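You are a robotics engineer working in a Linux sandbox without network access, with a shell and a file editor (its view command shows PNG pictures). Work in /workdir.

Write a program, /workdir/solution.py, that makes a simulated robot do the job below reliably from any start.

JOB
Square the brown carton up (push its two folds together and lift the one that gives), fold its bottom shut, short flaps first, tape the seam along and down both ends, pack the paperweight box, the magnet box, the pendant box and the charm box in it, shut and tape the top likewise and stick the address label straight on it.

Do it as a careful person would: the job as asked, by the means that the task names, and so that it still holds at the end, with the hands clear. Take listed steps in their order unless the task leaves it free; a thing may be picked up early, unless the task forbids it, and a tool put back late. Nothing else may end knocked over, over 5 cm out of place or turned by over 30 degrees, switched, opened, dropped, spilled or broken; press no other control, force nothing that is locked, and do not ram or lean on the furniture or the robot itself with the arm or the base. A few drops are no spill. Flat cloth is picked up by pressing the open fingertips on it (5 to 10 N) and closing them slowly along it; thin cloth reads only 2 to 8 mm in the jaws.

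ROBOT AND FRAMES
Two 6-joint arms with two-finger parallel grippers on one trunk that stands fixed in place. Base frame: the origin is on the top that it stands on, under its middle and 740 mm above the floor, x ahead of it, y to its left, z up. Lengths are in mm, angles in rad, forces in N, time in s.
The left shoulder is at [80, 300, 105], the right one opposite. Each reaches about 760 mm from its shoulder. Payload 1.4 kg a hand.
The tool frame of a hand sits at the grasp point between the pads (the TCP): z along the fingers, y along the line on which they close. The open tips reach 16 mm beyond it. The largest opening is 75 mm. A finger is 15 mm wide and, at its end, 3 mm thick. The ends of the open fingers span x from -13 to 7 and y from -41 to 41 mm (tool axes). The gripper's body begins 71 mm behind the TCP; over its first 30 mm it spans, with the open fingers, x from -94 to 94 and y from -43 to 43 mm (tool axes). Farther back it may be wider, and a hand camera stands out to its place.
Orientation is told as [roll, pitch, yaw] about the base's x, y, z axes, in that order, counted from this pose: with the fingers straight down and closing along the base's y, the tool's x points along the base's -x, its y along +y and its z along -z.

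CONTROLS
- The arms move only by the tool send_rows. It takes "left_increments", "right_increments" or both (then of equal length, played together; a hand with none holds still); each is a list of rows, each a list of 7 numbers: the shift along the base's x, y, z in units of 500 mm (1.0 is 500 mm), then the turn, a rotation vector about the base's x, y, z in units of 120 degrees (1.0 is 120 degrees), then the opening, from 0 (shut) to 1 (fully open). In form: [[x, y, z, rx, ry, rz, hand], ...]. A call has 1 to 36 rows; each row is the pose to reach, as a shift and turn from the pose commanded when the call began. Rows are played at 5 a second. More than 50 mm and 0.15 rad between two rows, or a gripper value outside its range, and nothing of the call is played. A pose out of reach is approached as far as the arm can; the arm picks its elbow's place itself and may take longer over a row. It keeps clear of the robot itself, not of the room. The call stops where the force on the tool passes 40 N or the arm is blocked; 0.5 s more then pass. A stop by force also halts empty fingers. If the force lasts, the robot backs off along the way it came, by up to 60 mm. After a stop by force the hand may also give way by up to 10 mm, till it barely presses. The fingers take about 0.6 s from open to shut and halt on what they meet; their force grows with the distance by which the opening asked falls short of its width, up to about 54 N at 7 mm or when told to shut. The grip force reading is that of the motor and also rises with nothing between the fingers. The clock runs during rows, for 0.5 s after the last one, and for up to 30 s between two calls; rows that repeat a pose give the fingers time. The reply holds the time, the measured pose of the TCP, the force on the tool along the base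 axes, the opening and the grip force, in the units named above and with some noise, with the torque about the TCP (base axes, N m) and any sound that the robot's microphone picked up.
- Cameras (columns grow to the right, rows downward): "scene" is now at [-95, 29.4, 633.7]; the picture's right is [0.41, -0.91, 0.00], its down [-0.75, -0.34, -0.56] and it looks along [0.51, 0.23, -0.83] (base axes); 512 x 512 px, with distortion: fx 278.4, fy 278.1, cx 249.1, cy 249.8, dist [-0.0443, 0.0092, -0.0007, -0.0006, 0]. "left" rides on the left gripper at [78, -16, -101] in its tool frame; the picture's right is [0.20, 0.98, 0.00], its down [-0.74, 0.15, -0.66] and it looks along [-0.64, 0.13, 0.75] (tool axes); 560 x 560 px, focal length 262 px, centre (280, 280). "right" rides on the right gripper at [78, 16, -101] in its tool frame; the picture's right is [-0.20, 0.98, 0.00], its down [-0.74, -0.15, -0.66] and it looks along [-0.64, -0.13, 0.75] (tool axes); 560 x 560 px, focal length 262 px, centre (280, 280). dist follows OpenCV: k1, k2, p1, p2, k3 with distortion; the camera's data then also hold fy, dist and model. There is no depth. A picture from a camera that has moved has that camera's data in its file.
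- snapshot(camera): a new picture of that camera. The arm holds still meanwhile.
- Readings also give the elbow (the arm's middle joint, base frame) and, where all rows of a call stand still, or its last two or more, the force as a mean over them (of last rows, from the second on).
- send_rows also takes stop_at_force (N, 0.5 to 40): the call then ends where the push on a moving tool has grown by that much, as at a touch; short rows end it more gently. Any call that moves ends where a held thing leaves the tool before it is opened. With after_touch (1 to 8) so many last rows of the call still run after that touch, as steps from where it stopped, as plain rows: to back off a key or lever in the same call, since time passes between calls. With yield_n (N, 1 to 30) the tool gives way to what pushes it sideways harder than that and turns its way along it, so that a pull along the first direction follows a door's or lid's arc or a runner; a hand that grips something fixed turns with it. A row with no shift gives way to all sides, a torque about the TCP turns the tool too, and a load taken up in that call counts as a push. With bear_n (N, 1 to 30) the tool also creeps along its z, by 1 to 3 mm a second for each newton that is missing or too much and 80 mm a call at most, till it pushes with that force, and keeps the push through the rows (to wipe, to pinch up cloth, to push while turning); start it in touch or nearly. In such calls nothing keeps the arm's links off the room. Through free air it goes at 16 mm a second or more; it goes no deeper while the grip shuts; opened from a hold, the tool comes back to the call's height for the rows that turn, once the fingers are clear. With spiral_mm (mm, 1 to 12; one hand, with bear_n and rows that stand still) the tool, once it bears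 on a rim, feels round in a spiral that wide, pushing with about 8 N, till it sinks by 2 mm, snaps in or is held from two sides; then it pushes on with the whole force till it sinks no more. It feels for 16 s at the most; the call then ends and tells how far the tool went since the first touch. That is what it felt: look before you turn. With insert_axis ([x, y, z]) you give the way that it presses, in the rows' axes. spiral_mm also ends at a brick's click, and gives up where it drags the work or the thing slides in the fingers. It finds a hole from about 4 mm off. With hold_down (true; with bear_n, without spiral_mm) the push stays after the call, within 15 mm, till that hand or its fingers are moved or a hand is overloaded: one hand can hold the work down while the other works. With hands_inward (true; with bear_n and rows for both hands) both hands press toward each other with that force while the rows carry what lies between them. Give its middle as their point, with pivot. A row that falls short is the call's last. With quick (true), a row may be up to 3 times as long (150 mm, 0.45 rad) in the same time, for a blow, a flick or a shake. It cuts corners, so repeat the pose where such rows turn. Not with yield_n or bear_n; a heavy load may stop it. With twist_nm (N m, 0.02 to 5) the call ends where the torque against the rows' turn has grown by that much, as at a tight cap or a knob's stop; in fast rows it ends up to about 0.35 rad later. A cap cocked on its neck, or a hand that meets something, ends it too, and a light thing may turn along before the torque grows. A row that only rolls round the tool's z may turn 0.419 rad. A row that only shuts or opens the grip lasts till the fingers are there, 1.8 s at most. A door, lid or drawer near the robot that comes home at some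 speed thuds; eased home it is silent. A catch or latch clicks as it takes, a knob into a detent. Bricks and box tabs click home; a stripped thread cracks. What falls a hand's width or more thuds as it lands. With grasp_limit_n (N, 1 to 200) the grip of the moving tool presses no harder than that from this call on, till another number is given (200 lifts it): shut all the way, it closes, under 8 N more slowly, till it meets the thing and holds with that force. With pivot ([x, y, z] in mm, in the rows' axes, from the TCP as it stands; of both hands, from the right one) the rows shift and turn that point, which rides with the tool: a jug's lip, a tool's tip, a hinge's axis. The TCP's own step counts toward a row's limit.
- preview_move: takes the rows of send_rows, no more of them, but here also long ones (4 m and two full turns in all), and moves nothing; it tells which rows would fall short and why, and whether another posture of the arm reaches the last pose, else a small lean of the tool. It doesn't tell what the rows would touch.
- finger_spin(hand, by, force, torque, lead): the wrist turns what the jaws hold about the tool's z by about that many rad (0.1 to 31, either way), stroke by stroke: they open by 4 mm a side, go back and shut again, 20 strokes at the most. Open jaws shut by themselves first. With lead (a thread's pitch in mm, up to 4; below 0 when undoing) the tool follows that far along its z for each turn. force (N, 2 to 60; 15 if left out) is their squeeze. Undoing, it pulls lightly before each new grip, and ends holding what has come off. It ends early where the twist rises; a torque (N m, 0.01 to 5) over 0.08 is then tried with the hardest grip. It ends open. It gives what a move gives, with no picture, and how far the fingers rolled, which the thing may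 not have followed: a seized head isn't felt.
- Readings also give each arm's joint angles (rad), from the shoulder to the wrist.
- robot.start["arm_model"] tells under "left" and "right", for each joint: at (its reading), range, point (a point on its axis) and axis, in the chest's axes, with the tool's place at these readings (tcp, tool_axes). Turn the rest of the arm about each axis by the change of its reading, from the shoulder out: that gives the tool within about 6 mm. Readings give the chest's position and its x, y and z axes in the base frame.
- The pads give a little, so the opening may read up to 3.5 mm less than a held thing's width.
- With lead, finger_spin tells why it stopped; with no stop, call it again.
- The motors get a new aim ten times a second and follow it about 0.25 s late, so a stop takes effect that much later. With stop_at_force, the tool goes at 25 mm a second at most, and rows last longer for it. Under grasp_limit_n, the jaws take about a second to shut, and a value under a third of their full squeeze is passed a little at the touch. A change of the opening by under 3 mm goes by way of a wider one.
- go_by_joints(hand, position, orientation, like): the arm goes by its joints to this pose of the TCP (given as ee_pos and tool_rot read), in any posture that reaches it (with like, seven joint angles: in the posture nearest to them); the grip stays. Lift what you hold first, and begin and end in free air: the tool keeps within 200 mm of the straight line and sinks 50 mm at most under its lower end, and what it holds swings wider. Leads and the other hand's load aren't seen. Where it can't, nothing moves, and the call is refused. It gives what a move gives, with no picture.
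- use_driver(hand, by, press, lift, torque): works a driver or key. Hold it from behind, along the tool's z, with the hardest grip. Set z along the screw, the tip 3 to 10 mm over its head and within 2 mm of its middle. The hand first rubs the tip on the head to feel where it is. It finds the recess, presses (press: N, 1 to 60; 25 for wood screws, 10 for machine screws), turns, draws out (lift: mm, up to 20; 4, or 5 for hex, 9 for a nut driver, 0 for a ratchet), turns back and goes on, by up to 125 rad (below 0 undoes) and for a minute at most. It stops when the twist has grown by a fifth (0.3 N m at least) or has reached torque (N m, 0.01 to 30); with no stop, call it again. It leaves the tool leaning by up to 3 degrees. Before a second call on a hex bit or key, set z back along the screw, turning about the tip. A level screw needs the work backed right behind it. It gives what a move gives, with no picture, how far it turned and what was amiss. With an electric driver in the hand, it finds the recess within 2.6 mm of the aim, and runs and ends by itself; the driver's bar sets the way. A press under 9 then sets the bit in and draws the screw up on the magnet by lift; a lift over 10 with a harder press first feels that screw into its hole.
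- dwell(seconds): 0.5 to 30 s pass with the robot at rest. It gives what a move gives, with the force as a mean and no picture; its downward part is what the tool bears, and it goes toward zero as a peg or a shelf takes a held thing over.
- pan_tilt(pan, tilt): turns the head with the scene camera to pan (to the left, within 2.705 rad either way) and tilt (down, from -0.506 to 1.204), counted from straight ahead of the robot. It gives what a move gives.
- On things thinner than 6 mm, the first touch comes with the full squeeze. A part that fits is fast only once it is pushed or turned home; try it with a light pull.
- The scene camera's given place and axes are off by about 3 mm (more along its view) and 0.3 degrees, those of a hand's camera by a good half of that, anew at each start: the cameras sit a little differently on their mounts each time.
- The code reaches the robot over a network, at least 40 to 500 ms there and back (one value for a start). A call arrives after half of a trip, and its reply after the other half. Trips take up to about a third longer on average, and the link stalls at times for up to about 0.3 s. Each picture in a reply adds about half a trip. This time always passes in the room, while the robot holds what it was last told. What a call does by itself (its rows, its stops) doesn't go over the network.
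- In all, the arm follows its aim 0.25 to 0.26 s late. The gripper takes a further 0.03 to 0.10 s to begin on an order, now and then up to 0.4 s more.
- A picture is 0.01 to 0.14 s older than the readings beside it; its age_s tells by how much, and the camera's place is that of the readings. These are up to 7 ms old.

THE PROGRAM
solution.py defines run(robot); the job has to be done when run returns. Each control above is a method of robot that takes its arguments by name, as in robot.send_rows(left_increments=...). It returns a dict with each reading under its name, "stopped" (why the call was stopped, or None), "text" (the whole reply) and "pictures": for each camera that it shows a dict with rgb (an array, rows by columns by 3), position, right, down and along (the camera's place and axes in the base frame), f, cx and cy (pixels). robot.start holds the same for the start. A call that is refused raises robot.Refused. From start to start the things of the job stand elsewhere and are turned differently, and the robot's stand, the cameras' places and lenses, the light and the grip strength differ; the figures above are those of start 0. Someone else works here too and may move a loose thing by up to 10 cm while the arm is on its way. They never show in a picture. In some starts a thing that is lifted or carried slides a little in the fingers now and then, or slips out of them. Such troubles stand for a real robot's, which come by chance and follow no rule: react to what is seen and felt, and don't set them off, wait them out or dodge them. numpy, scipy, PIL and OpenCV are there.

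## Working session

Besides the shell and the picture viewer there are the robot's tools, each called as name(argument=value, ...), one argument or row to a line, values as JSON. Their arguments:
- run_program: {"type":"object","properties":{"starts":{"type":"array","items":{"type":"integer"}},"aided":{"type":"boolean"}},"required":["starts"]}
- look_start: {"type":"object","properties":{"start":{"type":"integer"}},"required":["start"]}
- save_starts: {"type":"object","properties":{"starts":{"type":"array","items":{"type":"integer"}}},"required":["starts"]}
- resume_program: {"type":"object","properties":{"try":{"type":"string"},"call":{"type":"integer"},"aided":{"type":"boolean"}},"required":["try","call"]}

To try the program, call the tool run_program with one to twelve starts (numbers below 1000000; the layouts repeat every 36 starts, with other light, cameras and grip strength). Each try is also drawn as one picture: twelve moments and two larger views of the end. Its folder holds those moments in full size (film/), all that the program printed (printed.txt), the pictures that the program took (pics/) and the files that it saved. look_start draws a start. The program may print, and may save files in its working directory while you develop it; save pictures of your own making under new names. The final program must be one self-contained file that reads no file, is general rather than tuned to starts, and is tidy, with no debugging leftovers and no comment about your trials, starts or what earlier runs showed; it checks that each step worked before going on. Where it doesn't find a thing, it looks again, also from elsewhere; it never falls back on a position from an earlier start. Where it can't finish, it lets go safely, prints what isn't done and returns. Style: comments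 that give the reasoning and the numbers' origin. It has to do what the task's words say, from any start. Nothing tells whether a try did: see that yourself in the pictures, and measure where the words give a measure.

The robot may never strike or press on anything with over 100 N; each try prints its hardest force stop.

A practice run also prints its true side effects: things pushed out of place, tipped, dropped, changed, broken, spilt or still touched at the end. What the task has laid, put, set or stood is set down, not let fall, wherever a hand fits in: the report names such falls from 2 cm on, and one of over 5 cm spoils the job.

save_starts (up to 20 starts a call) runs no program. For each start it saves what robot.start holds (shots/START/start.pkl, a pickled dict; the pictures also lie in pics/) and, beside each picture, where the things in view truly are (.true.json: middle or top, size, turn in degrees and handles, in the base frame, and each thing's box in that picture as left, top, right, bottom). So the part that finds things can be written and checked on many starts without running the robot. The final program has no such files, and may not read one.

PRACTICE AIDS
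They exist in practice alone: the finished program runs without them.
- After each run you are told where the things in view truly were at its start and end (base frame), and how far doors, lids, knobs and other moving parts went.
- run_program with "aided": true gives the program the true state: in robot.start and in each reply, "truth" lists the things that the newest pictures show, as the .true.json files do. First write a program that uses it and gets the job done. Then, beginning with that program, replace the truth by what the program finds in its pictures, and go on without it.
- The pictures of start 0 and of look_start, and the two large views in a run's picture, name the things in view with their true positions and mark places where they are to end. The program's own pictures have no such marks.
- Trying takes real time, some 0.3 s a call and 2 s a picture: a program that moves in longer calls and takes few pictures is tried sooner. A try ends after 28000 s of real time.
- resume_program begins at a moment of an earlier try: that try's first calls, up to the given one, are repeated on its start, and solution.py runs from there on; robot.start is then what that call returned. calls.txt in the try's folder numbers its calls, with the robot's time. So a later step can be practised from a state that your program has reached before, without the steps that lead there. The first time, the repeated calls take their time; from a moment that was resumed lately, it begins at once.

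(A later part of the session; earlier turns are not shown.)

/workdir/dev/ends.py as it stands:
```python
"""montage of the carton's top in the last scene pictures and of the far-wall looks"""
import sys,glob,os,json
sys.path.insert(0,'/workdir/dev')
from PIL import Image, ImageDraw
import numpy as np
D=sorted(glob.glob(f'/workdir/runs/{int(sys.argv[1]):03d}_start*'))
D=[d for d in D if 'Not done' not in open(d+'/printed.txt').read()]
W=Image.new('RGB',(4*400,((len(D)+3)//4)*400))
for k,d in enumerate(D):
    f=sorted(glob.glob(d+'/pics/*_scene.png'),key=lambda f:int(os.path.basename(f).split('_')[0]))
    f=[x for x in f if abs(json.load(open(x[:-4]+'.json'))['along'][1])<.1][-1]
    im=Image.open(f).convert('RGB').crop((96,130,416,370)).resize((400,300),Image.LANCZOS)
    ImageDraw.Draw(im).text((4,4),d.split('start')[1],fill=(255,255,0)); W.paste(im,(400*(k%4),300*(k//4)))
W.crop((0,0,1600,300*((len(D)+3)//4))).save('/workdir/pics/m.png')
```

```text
truly, at the end (base frame, mm): brown carton middle [311.0, 89.0, 52.0], turned -167.0 degrees; address label middle [283.0, 166.0, 105.0], turned -79.0 degrees; brown carton back top flap middle [280.0, 193.0, 103.0], turned to 90.0 degrees (shut 90.0, open 0.0); red tape gun middle [195.0, 474.0, 29.0], turned 175.0 degrees; brown carton back wall middle [272.0, 228.0, 52.0], turned to 92.8 degrees (shut 90.0, open 0.0); label feeder middle [282.0, 624.0, 38.0], turned 90.0 degrees; brown carton right top flap middle [227.0, 145.0, 98.0], turned to 91.5 degrees (shut 90.0, open 0.0); brown carton front top flap middle [303.0, 124.0, 103.0], turned to 90.3 degrees (shut 90.0, open 0.0); brown carton right wall middle [192.0, 136.0, 52.0], turned to 87.2 degrees (shut 90.0, open 0.0); goods board middle [251.0, -104.0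, 4.0], turned 74.0 degrees
truly, parts that move: brown carton back bottom flap turns from 90 (shut) to 0 (open) degrees: 0 at the start, -0.9 to 90.5 on the way, 90 at the end; brown carton front bottom flap turns from 90 (shut) to 0 (open) degrees: 0 at the start, -0.4 to 90.5 on the way, 90.1 at the end; brown carton left bottom flap turns from 90 (shut) to 0 (open) degrees: 0 at the start, 0 to 172 on the way, 89.7 at the end; brown carton back wall turns from 90 (shut) to 0 (open) degrees: 178 at the start, 45 to 178 on the way, 92.8 at the end; brown carton left wall turns from 90 (shut) to 0 (open) degrees: 2 at the start, 2 to 135 on the way, 87.2 at the end; brown carton back top flap turns from 90 (shut) to 0 (open) degrees: 0 at the start, -1.9 to 90.3 on the way, 90 at the end; brown carton front top flap turns from 90 (shut) to 0 (open) degrees: 0 at the start, -0.3 to 90.4 on the way, 90.3 at the end; brown carton left top flap turns from 90 (shut) to 0 (open) degrees: 0 at the start, -1.6 to 130.8 on the way, 90 at the end
While putting the board and the gun back: the board has moved.

start 4185: the program ran to its end; ended at 819 s after 542 calls; force stops 0; side effects: none; picture: runs/118_start4185/film.png
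truly, at the start (base frame, mm): paperweight box middle [267.0, -77.0, 28.0], turned 99.0 degrees; brown carton inside top [279.0, 205.0, 74.0], turned 91.0 degrees; magnet box middle [257.0, 22.0, 28.0], turned 91.0 degrees; pendant box middle [167.0, -87.0, 28.0], turned 94.0 degrees; charm box middle [158.0, 12.0, 28.0], turned 102.0 degrees; address label middle [266.0, 705.0, 75.0], turned 108.0 degrees; brown carton back bottom flap middle [319.0, 346.0, 11.0], turned to 0.0 degrees (shut 90.0, open 0.0); brown carton front bottom flap middle [320.0, 206.0, 2.0], turned to 0.0 degrees (shut 90.0, open 0.0); brown carton left bottom flap middle [317.0, 175.0, 8.0], turned to 0.0 degrees (shut 90.0, open 0.0); brown carton back wall middle [232.0, 344.0, 11.0], turned to 178.0 degrees (shut 90.0, open 0.0); brown carton left wall middle [234.0, 174.0, 8.0], turned to 2.0 degrees (shut 90.0, open 0.0); brown carton back top flap middle [146.0, 343.0, 11.0], turned to 0.0 degrees (shut 90.0, open 0.0); brown carton front top flap middle [148.0, 204.0, 2.0], turned to 0.0 degrees (shut 90.0, open 0.0); brown carton left top flap middle [152.0, 173.0, 8.0], turned to 0.0 degrees (shut 90.0, open 0.0); red tape gun middle [180.0, 514.0, 29.0], turned -178.0 degrees; goods board middle [212.0, -32.0, 4.0], turned 96.0 degrees
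truly, at the end (base frame, mm): brown carton middle [312.0, 139.0, 52.0], turned -170.0 degrees; address label middle [292.0, 211.0, 105.0], turned -78.0 degrees; brown carton back top flap middle [286.0, 244.0, 103.0], turned to 90.1 degrees (shut 90.0, open 0.0); brown carton right top flap middle [230.0, 198.0, 99.0], turned to 90.9 degrees (shut 90.0, open 0.0); brown carton front top flap middle [305.0, 174.0, 103.0], turned to 90.3 degrees (shut 90.0, open 0.0); red tape gun middle [179.0, 517.0, 29.0], turned -177.0 degrees; brown carton right wall middle [195.0, 190.0, 52.0], turned to 87.2 degrees (shut 90.0, open 0.0); label feeder middle [241.0, 697.0, 38.0], turned 108.0 degrees
truly, parts that move: brown carton back bottom flap turns from 90 (shut) to 0 (open) degrees: 0 at the start, -0.6 to 90.3 on the way, 90 at the end; brown carton front bottom flap turns from 90 (shut) to 0 (open) degrees: 0 at the start, 0 to 90.4 on the way, 90 at the end; brown carton left bottom flap turns from 90 (shut) to 0 (open) degrees: 0 at the start, 0 to 171.9 on the way, 89.7 at the end; brown carton back wall turns from 90 (shut) to 0 (open) degrees: 178 at the start, 45 to 178 on the way, 92.8 at the end; brown carton left wall turns from 90 (shut) to 0 (open) degrees: 2 at the start, 2 to 135 on the way, 87.2 at the end; brown carton back top flap turns from 90 (shut) to 0 (open) degrees: 0 at the start, -0.7 to 90.2 on the way, 90.1 at the end; brown carton front top flap turns from 90 (shut) to 0 (open) degrees: 0 at the start, -0.5 to 90.4 on the way, 90.3 at the end; brown carton left top flap turns from 90 (shut) to 0 (open) degrees: 0 at the start, -1.5 to 128 on the way, 90 at the end

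start 4224: the program ran to its end; ended at 840 s after 543 calls; force stops 0; side effects: none; picture: runs/118_start4224/film.png
truly, at the start (base frame, mm): paperweight box middle [293.0, -97.0, 28.0], turned 82.0 degrees; brown carton inside top [272.0, 210.0, 74.0], turned 90.0 degrees; magnet box middle [312.0, 2.0, 28.0], turned 74.0 degrees; pendant box middle [194.0, -78.0, 28.0], turned 77.0 degrees; charm box middle [213.0, 21.0, 28.0], turned 85.0 degrees; address label middle [258.0, 675.0, 75.0], turned 90.0 degrees; brown carton back bottom flap middle [313.0, 350.0, 11.0], turned to 0.0 degrees (shut 90.0, open 0.0); brown carton front bottom flap middle [313.0, 210.0, 2.0], turned to 0.0 degrees (shut 90.0, open 0.0); brown carton left bottom flap middle [309.0, 180.0, 8.0], turned to 0.0 degrees (shut 90.0, open 0.0); brown carton back wall middle [227.0, 350.0, 11.0], turned to 178.0 degrees (shut 90.0, open 0.0); brown carton left wall middle [227.0, 180.0, 8.0], turned to 2.0 degrees (shut 90.0, open 0.0); brown carton back top flap middle [141.0, 350.0, 11.0], turned to 0.0 degrees (shut 90.0, open 0.0); brown carton front top flap middle [141.0, 210.0, 2.0], turned to 0.0 degrees (shut 90.0, open 0.0); brown carton left top flap middle [145.0, 180.0, 8.0], turned to 0.0 degrees (shut 90.0, open 0.0); goods board middle [253.0, -38.0, 4.0], turned 79.0 degrees; red tape gun middle [192.0, 535.0, 29.0], turned 180.0 degrees
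truly, at the end (base frame, mm): brown carton middle [316.0, 143.0, 52.0], turned -168.0 degrees; address label middle [292.0, 217.0, 105.0], turned -80.0 degrees; brown carton back top flap middle [287.0, 247.0, 103.0], turned to 90.0 degrees (shut 90.0, open 0.0); brown carton back wall middle [280.0, 282.0, 52.0], turned to 92.8 degrees (shut 90.0, open 0.0); brown carton right top flap middle [233.0, 200.0, 99.0], turned to 91.0 degrees (shut 90.0, open 0.0); brown carton front top flap middle [309.0, 178.0, 103.0], turned to 90.3 degrees (shut 90.0, open 0.0); red tape gun middle [190.0, 540.0, 29.0], turned -179.0 degrees; brown carton right wall middle [198.0, 192.0, 52.0], turned to 87.2 degrees (shut 90.0, open 0.0); label feeder middle [232.0, 675.0, 38.0], turned 90.0 degrees; goods board middle [253.0, -47.0, 4.0], turned 79.0 degrees
truly, parts that move: brown carton back bottom flap turns from 90 (shut) to 0 (open) degrees: 0 at the start, -0.8 to 90.4 on the way, 90 at the end; brown carton front bottom flap turns from 90 (shut) to 0 (open) degrees: 0 at the start, 0 to 90.4 on the way, 90 at the end; brown carton left bottom flap turns from 90 (shut) to 0 (open) degrees: 0 at the start, 0 to 172 on the way, 89.8 at the end; brown carton back wall turns from 90 (shut) to 0 (open) degrees: 178 at the start, 45 to 178 on the way, 92.8 at the end; brown carton left wall turns from 90 (shut) to 0 (open) degrees: 2 at the start, 2 to 135 on the way, 87.2 at the end; brown carton back top flap turns from 90 (shut) to 0 (open) degrees: 0 at the start, -0.4 to 90.3 on the way, 90 at the end; brown carton front top flap turns from 90 (shut) to 0 (open) degrees: 0 at the start, -0.2 to 90.4 on the way, 90.3 at the end; brown carton left top flap turns from 90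 (shut) to 0 (open) degrees: 0 at the start, -1.4 to 133.1 on the way, 90 at the end

start 4262: the program ran to its end; ended at 480 s after 280 calls; force stops 0; side effects: none; picture: runs/118_start4262/film.png
truly, at the start (base frame, mm): paperweight box middle [225.0, 14.0, 28.0], turned -176.0 degrees; brown carton inside top [272.0, 210.0, 74.0], turned 90.0 degrees; magnet box middle [125.0, 12.0, 28.0], turned 176.0 degrees; pendant box middle [227.0, -86.0, 28.0], turned 179.0 degrees; charm box middle [127.0, -88.0, 28.0], turned -173.0 degrees; address label middle [258.0, 675.0, 75.0], turned 90.0 degrees; brown carton back bottom flap middle [313.0, 350.0, 11.0], turned to 0.0 degrees (shut 90.0, open 0.0); brown carton front bottom flap middle [313.0, 210.0, 2.0], turned to 0.0 degrees (shut 90.0, open 0.0); brown carton left bottom flap middle [309.0, 180.0, 8.0], turned to 0.0 degrees (shut 90.0, open 0.0); brown carton back wall middle [227.0, 350.0, 11.0], turned to 178.0 degrees (shut 90.0, open 0.0); brown carton left wall middle [227.0, 180.0, 8.0], turned to 2.0 degrees (shut 90.0, open 0.0); brown carton back top flap middle [141.0, 350.0, 11.0], turned to 0.0 degrees (shut 90.0, open 0.0); brown carton front top flap middle [141.0, 210.0, 2.0], turned to 0.0 degrees (shut 90.0, open 0.0); brown carton left top flap middle [145.0, 180.0, 8.0], turned to 0.0 degrees (shut 90.0, open 0.0); red tape gun middle [192.0, 535.0, 29.0], turned 180.0 degrees; goods board middle [176.0, -37.0, 4.0], turned -179.0 degrees
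truly, at the end (base frame, mm): paperweight box middle [225.0, 14.0, 28.0], turned -176.0 degrees; brown carton inside top [272.0, 210.0, 74.0], turned 90.0 degrees; magnet box middle [125.0, 12.0, 28.0], turned 176.0 degrees; pendant box middle [227.0, -86.0, 28.0], turned 179.0 degrees; charm box middle [127.0, -88.0, 28.0], turned -173.0 degrees; address label middle [258.0, 675.0, 75.0], turned 90.0 degrees; brown carton back bottom flap middle [313.0, 350.0, 11.0], turned to 0.0 degrees (shut 90.0, open 0.0); brown carton back wall middle [227.0, 350.0, 11.0], turned to 178.0 degrees (shut 90.0, open 0.0); red tape gun middle [192.0, 535.0, 29.0], turned 180.0 degrees; brown carton back top flap middle [141.0, 350.0, 11.0], turned to 0.0 degrees (shut 90.0, open 0.0); brown carton front bottom flap middle [313.0, 210.0, 2.0], turned to 0.0 degrees (shut 90.0, open 0.0); brown carton left bottom flap middle [309.0, 180.0, 8.0], turned to 0.0 degrees (shut 90.0, open 0.0); label feeder middle [232.0, 675.0, 38.0], turned 90.0 degrees; brown carton left wall middle [227.0, 180.0, 8.0], turned to 2.0 degrees (shut 90.0, open 0.0); brown carton front top flap middle [141.0, 210.0, 2.0], turned to 0.0 degrees (shut 90.0, open 0.0); brown carton left top flap middle [145.0, 180.0, 8.0], turned to 0.0 degrees (shut 90.0, open 0.0)
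truly, parts that move: brown carton back bottom flap turns from 90 (shut) to 0 (open) degrees: 0 at the start, 0 to 0 on the way, 0 at the end; brown carton front bottom flap turns from 90 (shut) to 0 (open) degrees: 0 at the start, 0 to 0 on the way, 0 at the end; brown carton left bottom flap turns from 90 (shut) to 0 (open) degrees: 0 at the start, 0 to 0 on the way, 0 at the end; brown carton back wall turns from 90 (shut) to 0 (open) degrees: 178 at the start, 178 to 178 on the way, 178 at the end; brown carton left wall turns from 90 (shut) to 0 (open) degrees: 2 at the start, 2 to 2 on the way, 2 at the end; brown carton back top flap turns from 90 (shut) to 0 (open) degrees: 0 at the start, 0 to 0 on the way, 0 at the end; brown carton front top flap turns from 90 (shut) to 0 (open) degrees: 0 at the start, 0 to 0 on the way, 0 at the end; brown carton left top flap turns from 90 (shut) to 0 (open) degrees: 0 at the start, 0 to 0 on the way, 0 at the end
While finding the things: the label is not to be seen.
While finding the things: the label is not to be seen.
While finding the things: the label is not to be seen.
While finding the things: the label is not to be seen.
While finding the things: the label is not to be seen.
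Not done: finding the things; making room; squaring the carton up; standing it bottom up; folding the short bottom flaps; folding the long bottom flaps; taping the bottom; turning the carton upright; packing the goods; folding the short top flaps; folding the long top flaps; taping the top; sticking the label on; putting the board and the gun back.

start 4299: the program ran to its end; ended at 929 s after 546 calls; force stops 0; side effects: none; picture: runs/118_start4299/film.png
truly, at the start (base frame, mm): paperweight box middle [280.0, -15.0, 28.0], turned -163.0 degrees; brown carton inside top [279.0, 216.0, 74.0], turned 98.0 degrees; magnet box middle [183.0, -40.0, 28.0], turned -171.0 degrees; pendant box middle [304.0, -112.0, 28.0], turned -168.0 degrees; charm box middle [207.0, -137.0, 28.0], turned -160.0 degrees; address label middle [256.0, 685.0, 75.0], turned 99.0 degrees; brown carton front bottom flap middle [320.0, 221.0, 2.0], turned to 0.0 degrees (shut 90.0, open 0.0); brown carton back bottom flap middle [301.0, 360.0, 11.0], turned to 0.0 degrees (shut 90.0, open 0.0); brown carton left bottom flap middle [321.0, 191.0, 8.0], turned to 0.0 degrees (shut 90.0, open 0.0); brown carton back wall middle [216.0, 348.0, 11.0], turned to 178.0 degrees (shut 90.0, open 0.0); brown carton left wall middle [239.0, 180.0, 8.0], turned to 2.0 degrees (shut 90.0, open 0.0); brown carton front top flap middle [149.0, 198.0, 2.0], turned to 0.0 degrees (shut 90.0, open 0.0); brown carton back top flap middle [130.0, 336.0, 11.0], turned to 0.0 degrees (shut 90.0, open 0.0); brown carton left top flap middle [157.0, 168.0, 8.0], turned to 0.0 degrees (shut 90.0, open 0.0); goods board middle [243.0, -76.0, 4.0], turned -166.0 degrees; red tape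 gun middle [175.0, 518.0, 29.0], turned 175.0 degrees
truly, at the end (base frame, mm): brown carton middle [316.0, 96.0, 52.0], turned -167.0 degrees; address label middle [290.0, 167.0, 105.0], turned -74.0 degrees; brown carton back top flap middle [285.0, 199.0, 103.0], turned to 90.0 degrees (shut 90.0, open 0.0); brown carton back wall middle [277.0, 234.0, 52.0], turned to 92.8 degrees (shut 90.0, open 0.0); red tape gun middle [174.0, 524.0, 29.0], turned 174.0 degrees; brown carton right top flap middle [232.0, 151.0, 98.0], turned to 91.4 degrees (shut 90.0, open 0.0); brown carton front top flap middle [308.0, 131.0, 103.0], turned to 90.3 degrees (shut 90.0, open 0.0); label feeder middle [230.0, 681.0, 38.0], turned 99.0 degrees; brown carton right wall middle [197.0, 141.0, 52.0], turned to 87.2 degrees (shut 90.0, open 0.0); goods board middle [242.0, -79.0, 4.0], turned -166.0 degrees
truly, parts that move: brown carton front bottom flap turns from 90 (shut) to 0 (open) degrees: 0 at the start, -0.4 to 90.4 on the way, 90 at the end; brown carton back bottom flap turns from 90 (shut) to 0 (open) degrees: 0 at the start, -1 to 90.4 on the way, 90 at the end; brown carton left bottom flap turns from 90 (shut) to 0 (open) degrees: 0 at the start, 0 to 171.6 on the way, 89.7 at the end; brown carton back wall turns from 90 (shut) to 0 (open) degrees: 178 at the start, 45 to 178 on the way, 92.8 at the end; brown carton left wall turns from 90 (shut) to 0 (open) degrees: 2 at the start, 2 to 135 on the way, 87.2 at the end; brown carton front top flap turns from 90 (shut) to 0 (open) degrees: 0 at the start, -0.4 to 90.4 on the way, 90.3 at the end; brown carton back top flap turns from 90 (shut) to 0 (open) degrees: 0 at the start, -1.5 to 90.3 on the way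, 90 at the end; brown carton left top flap turns from 90 (shut) to 0 (open) degrees: 0 at the start, -1.5 to 131.3 on the way, 90 at the end

start 4337: the program ran to its end; ended at 812 s after 557 calls; force stops 0; side effects: none; picture: runs/118_start4337/film.png
truly, at the start (base frame, mm): paperweight box middle [262.0, 19.0, 28.0], turned -175.0 degrees; brown carton inside top [384.0, 217.0, 74.0], turned 100.0 degrees; magnet box middle [162.0, 16.0, 28.0], turned 177.0 degrees; pendant box middle [265.0, -81.0, 28.0], turned 180.0 degrees; charm box middle [165.0, -84.0, 28.0], turned -172.0 degrees; address label middle [298.0, 688.0, 75.0], turned 72.0 degrees; brown carton back bottom flap middle [401.0, 362.0, 11.0], turned to 0.0 degrees (shut 90.0, open 0.0); brown carton front bottom flap middle [425.0, 224.0, 2.0], turned to 0.0 degrees (shut 90.0, open 0.0); brown carton back wall middle [316.0, 347.0, 11.0], turned to 178.0 degrees (shut 90.0, open 0.0); brown carton left bottom flap middle [427.0, 194.0, 8.0], turned to 0.0 degrees (shut 90.0, open 0.0); brown carton left wall middle [346.0, 180.0, 8.0], turned to 2.0 degrees (shut 90.0, open 0.0); brown carton back top flap middle [231.0, 332.0, 11.0], turned to 0.0 degrees (shut 90.0, open 0.0); brown carton front top flap middle [255.0, 194.0, 2.0], turned to 0.0 degrees (shut 90.0, open 0.0); brown carton left top flap middle [265.0, 165.0, 8.0], turned to 0.0 degrees (shut 90.0, open 0.0); red tape gun middle [299.0, 517.0, 29.0], turned -176.0 degrees; goods board middle [214.0, -33.0, 4.0], turned -178.0 degrees
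truly, at the end (base frame, mm): brown carton middle [312.0, 135.0, 52.0], turned -168.0 degrees; address label middle [284.0, 204.0, 105.0], turned -75.0 degrees; brown carton back top flap middle [284.0, 240.0, 103.0], turned to 90.1 degrees (shut 90.0, open 0.0); brown carton back wall middle [276.0, 274.0, 52.0], turned to 92.8 degrees (shut 90.0, open 0.0); red tape gun middle [296.0, 524.0, 29.0], turned -177.0 degrees; brown carton right top flap middle [229.0, 193.0, 98.0], turned to 91.1 degrees (shut 90.0, open 0.0); brown carton front top flap middle [305.0, 170.0, 103.0], turned to 90.3 degrees (shut 90.0, open 0.0); brown carton right wall middle [195.0, 184.0, 52.0], turned to 87.2 degrees (shut 90.0, open 0.0); label feeder middle [273.0, 696.0, 38.0], turned 72.0 degrees
truly, parts that move: brown carton back bottom flap turns from 90 (shut) to 0 (open) degrees: 0 at the start, -0.5 to 90.3 on the way, 90 at the end; brown carton front bottom flap turns from 90 (shut) to 0 (open) degrees: 0 at the start, -0.1 to 90.4 on the way, 90.1 at the end; brown carton back wall turns from 90 (shut) to 0 (open) degrees: 178 at the start, 45 to 178 on the way, 92.8 at the end; brown carton left bottom flap turns from 90 (shut) to 0 (open) degrees: 0 at the start, 0 to 172 on the way, 89.7 at the end; brown carton left wall turns from 90 (shut) to 0 (open) degrees: 2 at the start, 2 to 135 on the way, 87.2 at the end; brown carton back top flap turns from 90 (shut) to 0 (open) degrees: 0 at the start, -0.6 to 90.3 on the way, 90.1 at the end; brown carton front top flap turns from 90 (shut) to 0 (open) degrees: 0 at the start, -0.2 to 90.4 on the way, 90.3 at the end; brown carton left top flap turns from 90 (shut) to 0 (open) degrees: 0 at the start, -1.6 to 128.2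 on the way, 90 at the end
While making room: the pendant box has moved.

start 4376: the program ran to its end; ended at 888 s after 568 calls; force stops 0; side effects: none; picture: runs/118_start4376/film.png
truly, at the start (base frame, mm): paperweight box middle [252.0, -106.0, 28.0], turned 108.0 degrees; brown carton inside top [270.0, 225.0, 74.0], turned 106.0 degrees; magnet box middle [226.0, -10.0, 28.0], turned 100.0 degrees; pendant box middle [156.0, -133.0, 28.0], turned 103.0 degrees; charm box middle [129.0, -36.0, 28.0], turned 111.0 degrees; address label middle [221.0, 691.0, 75.0], turned 85.0 degrees; brown carton front bottom flap middle [310.0, 237.0, 2.0], turned to 0.0 degrees (shut 90.0, open 0.0); brown carton left bottom flap middle [315.0, 207.0, 8.0], turned to 0.0 degrees (shut 90.0, open 0.0); brown carton back bottom flap middle [271.0, 371.0, 11.0], turned to 0.0 degrees (shut 90.0, open 0.0); brown carton left wall middle [236.0, 183.0, 8.0], turned to 2.0 degrees (shut 90.0, open 0.0); brown carton back wall middle [188.0, 347.0, 11.0], turned to 178.0 degrees (shut 90.0, open 0.0); brown carton left top flap middle [157.0, 160.0, 8.0], turned to 0.0 degrees (shut 90.0, open 0.0); brown carton front top flap middle [145.0, 188.0, 2.0], turned to 0.0 degrees (shut 90.0, open 0.0); brown carton back top flap middle [105.0, 322.0, 11.0], turned to 0.0 degrees (shut 90.0, open 0.0); red tape gun middle [224.0, 533.0, 29.0], turned -175.0 degrees; goods board middle [191.0, -71.0, 4.0], turned 105.0 degrees
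truly, at the end (base frame, mm): brown carton middle [308.0, 107.0, 52.0], turned -170.0 degrees; address label middle [292.0, 181.0, 106.0], turned -81.0 degrees; brown carton back top flap middle [287.0, 213.0, 103.0], turned to 89.9 degrees (shut 90.0, open 0.0); brown carton back wall middle [280.0, 248.0, 52.0], turned to 91.4 degrees (shut 90.0, open 0.0); red tape gun middle [222.0, 538.0, 29.0], turned -175.0 degrees; brown carton right top flap middle [229.0, 167.0, 98.0], turned to 91.3 degrees (shut 90.0, open 0.0); brown carton front top flap middle [302.0, 142.0, 103.0], turned to 90.3 degrees (shut 90.0, open 0.0); brown carton right wall middle [194.0, 160.0, 52.0], turned to 88.6 degrees (shut 90.0, open 0.0); label feeder middle [195.0, 693.0, 38.0], turned 85.0 degrees; goods board middle [192.0, -71.0, 4.0], turned 106.0 degrees
truly, parts that move: brown carton front bottom flap turns from 90 (shut) to 0 (open) degrees: 0 at the start, 0 to 90.4 on the way, 90.1 at the end; brown carton left bottom flap turns from 90 (shut) to 0 (open) degrees: 0 at the start, 0 to 172 on the way, 89.8 at the end; brown carton back bottom flap turns from 90 (shut) to 0 (open) degrees: 0 at the start, -1.2 to 90.4 on the way, 90 at the end; brown carton left wall turns from 90 (shut) to 0 (open) degrees: 2 at the start, 2 to 135 on the way, 88.6 at the end; brown carton back wall turns from 90 (shut) to 0 (open) degrees: 178 at the start, 45 to 178 on the way, 91.4 at the end; brown carton left top flap turns from 90 (shut) to 0 (open) degrees: 0 at the start, -1.5 to 128.4 on the way, 90 at the end; brown carton front top flap turns from 90 (shut) to 0 (open) degrees: 0 at the start, -0.1 to 90.4 on the way, 90.3 at the end; brown carton back top flap turns from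 90 (shut) to 0 (open) degrees: 0 at the start, -0.3 to 89.9 on the way, 89.9 at the end
While packing the goods: a finger has landed on the paperweight box.

start 4415: the program ran to its end; ended at 969 s after 543 calls; force stops 0; side effects: none; picture: runs/118_start4415/film.png
truly, at the start (base frame, mm): paperweight box middle [274.0, 2.0, 28.0], turned -170.0 degrees; brown carton inside top [305.0, 196.0, 74.0], turned 76.0 degrees; magnet box middle [174.0, -11.0, 28.0], turned -178.0 degrees; pendant box middle [286.0, -97.0, 28.0], turned -175.0 degrees; charm box middle [187.0, -110.0, 28.0], turned -167.0 degrees; address label middle [306.0, 704.0, 75.0], turned 101.0 degrees; brown carton back bottom flap middle [378.0, 323.0, 11.0], turned to 0.0 degrees (shut 90.0, open 0.0); brown carton back wall middle [294.0, 343.0, 11.0], turned to 178.0 degrees (shut 90.0, open 0.0); brown carton front bottom flap middle [346.0, 187.0, 2.0], turned to 0.0 degrees (shut 90.0, open 0.0); brown carton left bottom flap middle [335.0, 158.0, 8.0], turned to 0.0 degrees (shut 90.0, open 0.0); brown carton left wall middle [255.0, 178.0, 8.0], turned to 2.0 degrees (shut 90.0, open 0.0); brown carton back top flap middle [210.0, 363.0, 11.0], turned to 0.0 degrees (shut 90.0, open 0.0); brown carton front top flap middle [178.0, 227.0, 2.0], turned to 0.0 degrees (shut 90.0, open 0.0); brown carton left top flap middle [174.0, 197.0, 8.0], turned to 0.0 degrees (shut 90.0, open 0.0); goods board middle [230.0, -54.0, 4.0], turned -173.0 degrees; red tape gun middle [169.0, 523.0, 29.0], turned -180.0 degrees
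truly, at the end (base frame, mm): brown carton middle [312.0, 121.0, 52.0], turned -167.0 degrees; address label middle [291.0, 194.0, 105.0], turned -79.0 degrees; brown carton back top flap middle [283.0, 225.0, 103.0], turned to 90.0 degrees (shut 90.0, open 0.0); brown carton back wall middle [276.0, 260.0, 52.0], turned to 92.0 degrees (shut 90.0, open 0.0); brown carton right top flap middle [229.0, 177.0, 98.0], turned to 92.4 degrees (shut 90.0, open 0.0); brown carton front top flap middle [304.0, 156.0, 103.0], turned to 90.3 degrees (shut 90.0, open 0.0); red tape gun middle [169.0, 529.0, 29.0], turned -178.0 degrees; brown carton right wall middle [194.0, 168.0, 52.0], turned to 88.0 degrees (shut 90.0, open 0.0); label feeder middle [281.0, 699.0, 38.0], turned 101.0 degrees; goods board middle [236.0, -62.0, 4.0], turned -173.0 degrees
truly, parts that move: brown carton back bottom flap turns from 90 (shut) to 0 (open) degrees: 0 at the start, -0.1 to 90.4 on the way, 90 at the end; brown carton back wall turns from 90 (shut) to 0 (open) degrees: 178 at the start, 45 to 178 on the way, 92 at the end; brown carton front bottom flap turns from 90 (shut) to 0 (open) degrees: 0 at the start, -0.2 to 90.4 on the way, 90.1 at the end; brown carton left bottom flap turns from 90 (shut) to 0 (open) degrees: 0 at the start, 0 to 172 on the way, 89.7 at the end; brown carton left wall turns from 90 (shut) to 0 (open) degrees: 2 at the start, 2 to 135 on the way, 88.1 at the end; brown carton back top flap turns from 90 (shut) to 0 (open) degrees: 0 at the start, -1.3 to 90.3 on the way, 90 at the end; brown carton front top flap turns from 90 (shut) to 0 (open) degrees: 0 at the start, -0.5 to 90.4 on the way, 90.3 at the end; brown carton left top flap turns from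 90 (shut) to 0 (open) degrees: 0 at the start, -1.5 to 126.3 on the way, 90 at the end

start 4459: the program ran to its end; ended at 984 s after 536 calls; force stops 0; side effects: none; picture: runs/118_start4459/film.png
truly, at the start (base frame, mm): paperweight box middle [190.0, -106.0, 28.0], turned -50.0 degrees; brown carton inside top [241.0, 210.0, 74.0], turned 91.0 degrees; magnet box middle [250.0, -186.0, 28.0], turned -58.0 degrees; pendant box middle [270.0, -46.0, 28.0], turned -55.0 degrees; charm box middle [330.0, -126.0, 28.0], turned -47.0 degrees; address label middle [219.0, 705.0, 75.0], turned 93.0 degrees; brown carton back bottom flap middle [280.0, 351.0, 11.0], turned to 0.0 degrees (shut 90.0, open 0.0); brown carton front bottom flap middle [283.0, 211.0, 2.0], turned to 0.0 degrees (shut 90.0, open 0.0); brown carton left bottom flap middle [280.0, 181.0, 8.0], turned to 0.0 degrees (shut 90.0, open 0.0); brown carton back wall middle [194.0, 349.0, 11.0], turned to 178.0 degrees (shut 90.0, open 0.0); brown carton left wall middle [197.0, 179.0, 8.0], turned to 2.0 degrees (shut 90.0, open 0.0); goods board middle [260.0, -116.0, 4.0], turned -53.0 degrees; brown carton back top flap middle [108.0, 348.0, 11.0], turned to 0.0 degrees (shut 90.0, open 0.0); brown carton front top flap middle [110.0, 208.0, 2.0], turned to 0.0 degrees (shut 90.0, open 0.0); brown carton left top flap middle [115.0, 178.0, 8.0], turned to 0.0 degrees (shut 90.0, open 0.0); red tape gun middle [191.0, 519.0, 29.0], turned -177.0 degrees
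truly, at the end (base frame, mm): brown carton middle [310.0, 75.0, 52.0], turned -167.0 degrees; address label middle [291.0, 148.0, 105.0], turned -77.0 degrees; brown carton back top flap middle [279.0, 179.0, 103.0], turned to 90.0 degrees (shut 90.0, open 0.0); brown carton back wall middle [271.0, 214.0, 52.0], turned to 92.8 degrees (shut 90.0, open 0.0); red tape gun middle [179.0, 521.0, 29.0], turned -177.0 degrees; brown carton right top flap middle [226.0, 131.0, 98.0], turned to 92.3 degrees (shut 90.0, open 0.0); brown carton front top flap middle [302.0, 110.0, 103.0], turned to 90.3 degrees (shut 90.0, open 0.0); brown carton right wall middle [192.0, 121.0, 52.0], turned to 87.2 degrees (shut 90.0, open 0.0); goods board middle [257.0, -120.0, 4.0], turned -53.0 degrees; label feeder middle [193.0, 704.0, 38.0], turned 93.0 degrees
truly, parts that move: brown carton back bottom flap turns from 90 (shut) to 0 (open) degrees: 0 at the start, 0 to 90.4 on the way, 90 at the end; brown carton front bottom flap turns from 90 (shut) to 0 (open) degrees: 0 at the start, 0 to 90.4 on the way, 90.1 at the end; brown carton left bottom flap turns from 90 (shut) to 0 (open) degrees: 0 at the start, 0 to 172 on the way, 89.7 at the end; brown carton back wall turns from 90 (shut) to 0 (open) degrees: 178 at the start, 45 to 178 on the way, 92.8 at the end; brown carton left wall turns from 90 (shut) to 0 (open) degrees: 2 at the start, 2 to 135 on the way, 87.2 at the end; brown carton back top flap turns from 90 (shut) to 0 (open) degrees: 0 at the start, -1.2 to 90.3 on the way, 90 at the end; brown carton front top flap turns from 90 (shut) to 0 (open) degrees: 0 at the start, -1.4 to 90.4 on the way, 90.3 at the end; brown carton left top flap turns from 90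 (shut) to 0 (open) degrees: 0 at the start, -1.6 to 128.8 on the way, 90 at the end
```

```bash
cd /workdir; python dev/ends.py 118; ls runs/118_start4262/pics | grep png | head -50 | tr '\n' ' '; grep -n "label\|feeder" src/b_sight.py src/c_things.py src/d_bench.py
```

```text
000_left.png 000_right.png 000_scene.png 002_scene.png 004_scene.png 006_scene.png 012_scene.png 014_scene.png 016_scene.png 021_scene.png 023_scene.png 025_scene.png 027_left.png 031_right.png 036_scene.png 038_scene.png 040_scene.png 042_left.png 047_left.png 051_right.png 054_right.png 058_scene.png 060_scene.png 062_scene.png 069_scene.png 071_scene.png 073_scene.png 079_scene.png 081_scene.png 083_scene.png 087_scene.png 089_scene.png 091_scene.png 093_left.png 097_right.png 100_scene.png 102_scene.png 104_scene.png 106_left.png 110_left.png 114_right.png 116_right.png 119_scene.png 121_scene.png 123_scene.png 129_scene.png 131_scene.png 133_scene.png 138_scene.png 140_scene.png src/b_sight.py:73:        return np.maximum(mask, holes(mask)) if colour in (*GOODS, 'card') else mask        # an emblem, a label, the goods inside
src/b_sight.py:208:        labels, _ = ndimage.label(holes(outer))
src/b_sight.py:209:        for k, window in enumerate(ndimage.find_objects(labels), 1):
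src/b_sight.py:210:            hole = labels[window] == k
src/c_things.py:74:def label_shape(pose, z=FEEDER_TOP):
src/c_things.py:75:    """The label, heading toward the end that stands out over the feeder."""
src/c_things.py:79:def feeder_shape(pose):
src/c_things.py:83:def label_bulk(pose):
src/c_things.py:84:    return label_shape(pose) + feeder_shape(pose)
src/c_things.py:102:         'label': Kind('white', label_shape, (.02,), 2 * np.pi, label_bulk, least=.7, cells=(8, 4, 2)),
src/d_bench.py:18:        self.label_side = None              # from which side the label was pinched
src/d_bench.py:70:        if name == 'label':
src/d_bench.py:83:        layers = [(kind.colour, parts, [])] + [('dark', feeder_shape(origin), parts)] * (name == 'label')
src/d_bench.py:89:            if name == 'label':         # the feeder must be under it
src/d_bench.py:90:                _, feeder = fit(lit_as_at(pose, pictures), 'dark', feeder_shape, pose, (0, 0, 0), label_shape(pose), (5,), 1)
src/d_bench.py:91:                overlap = min(overlap, feeder + .1)
src/d_bench.py:201:    for name in ('gun', 'label', *GOODS, 'board', 'carton'):
src/d_bench.py:210:    for name in ('gun', 'label', *GOODS, 'board', 'carton'):
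```

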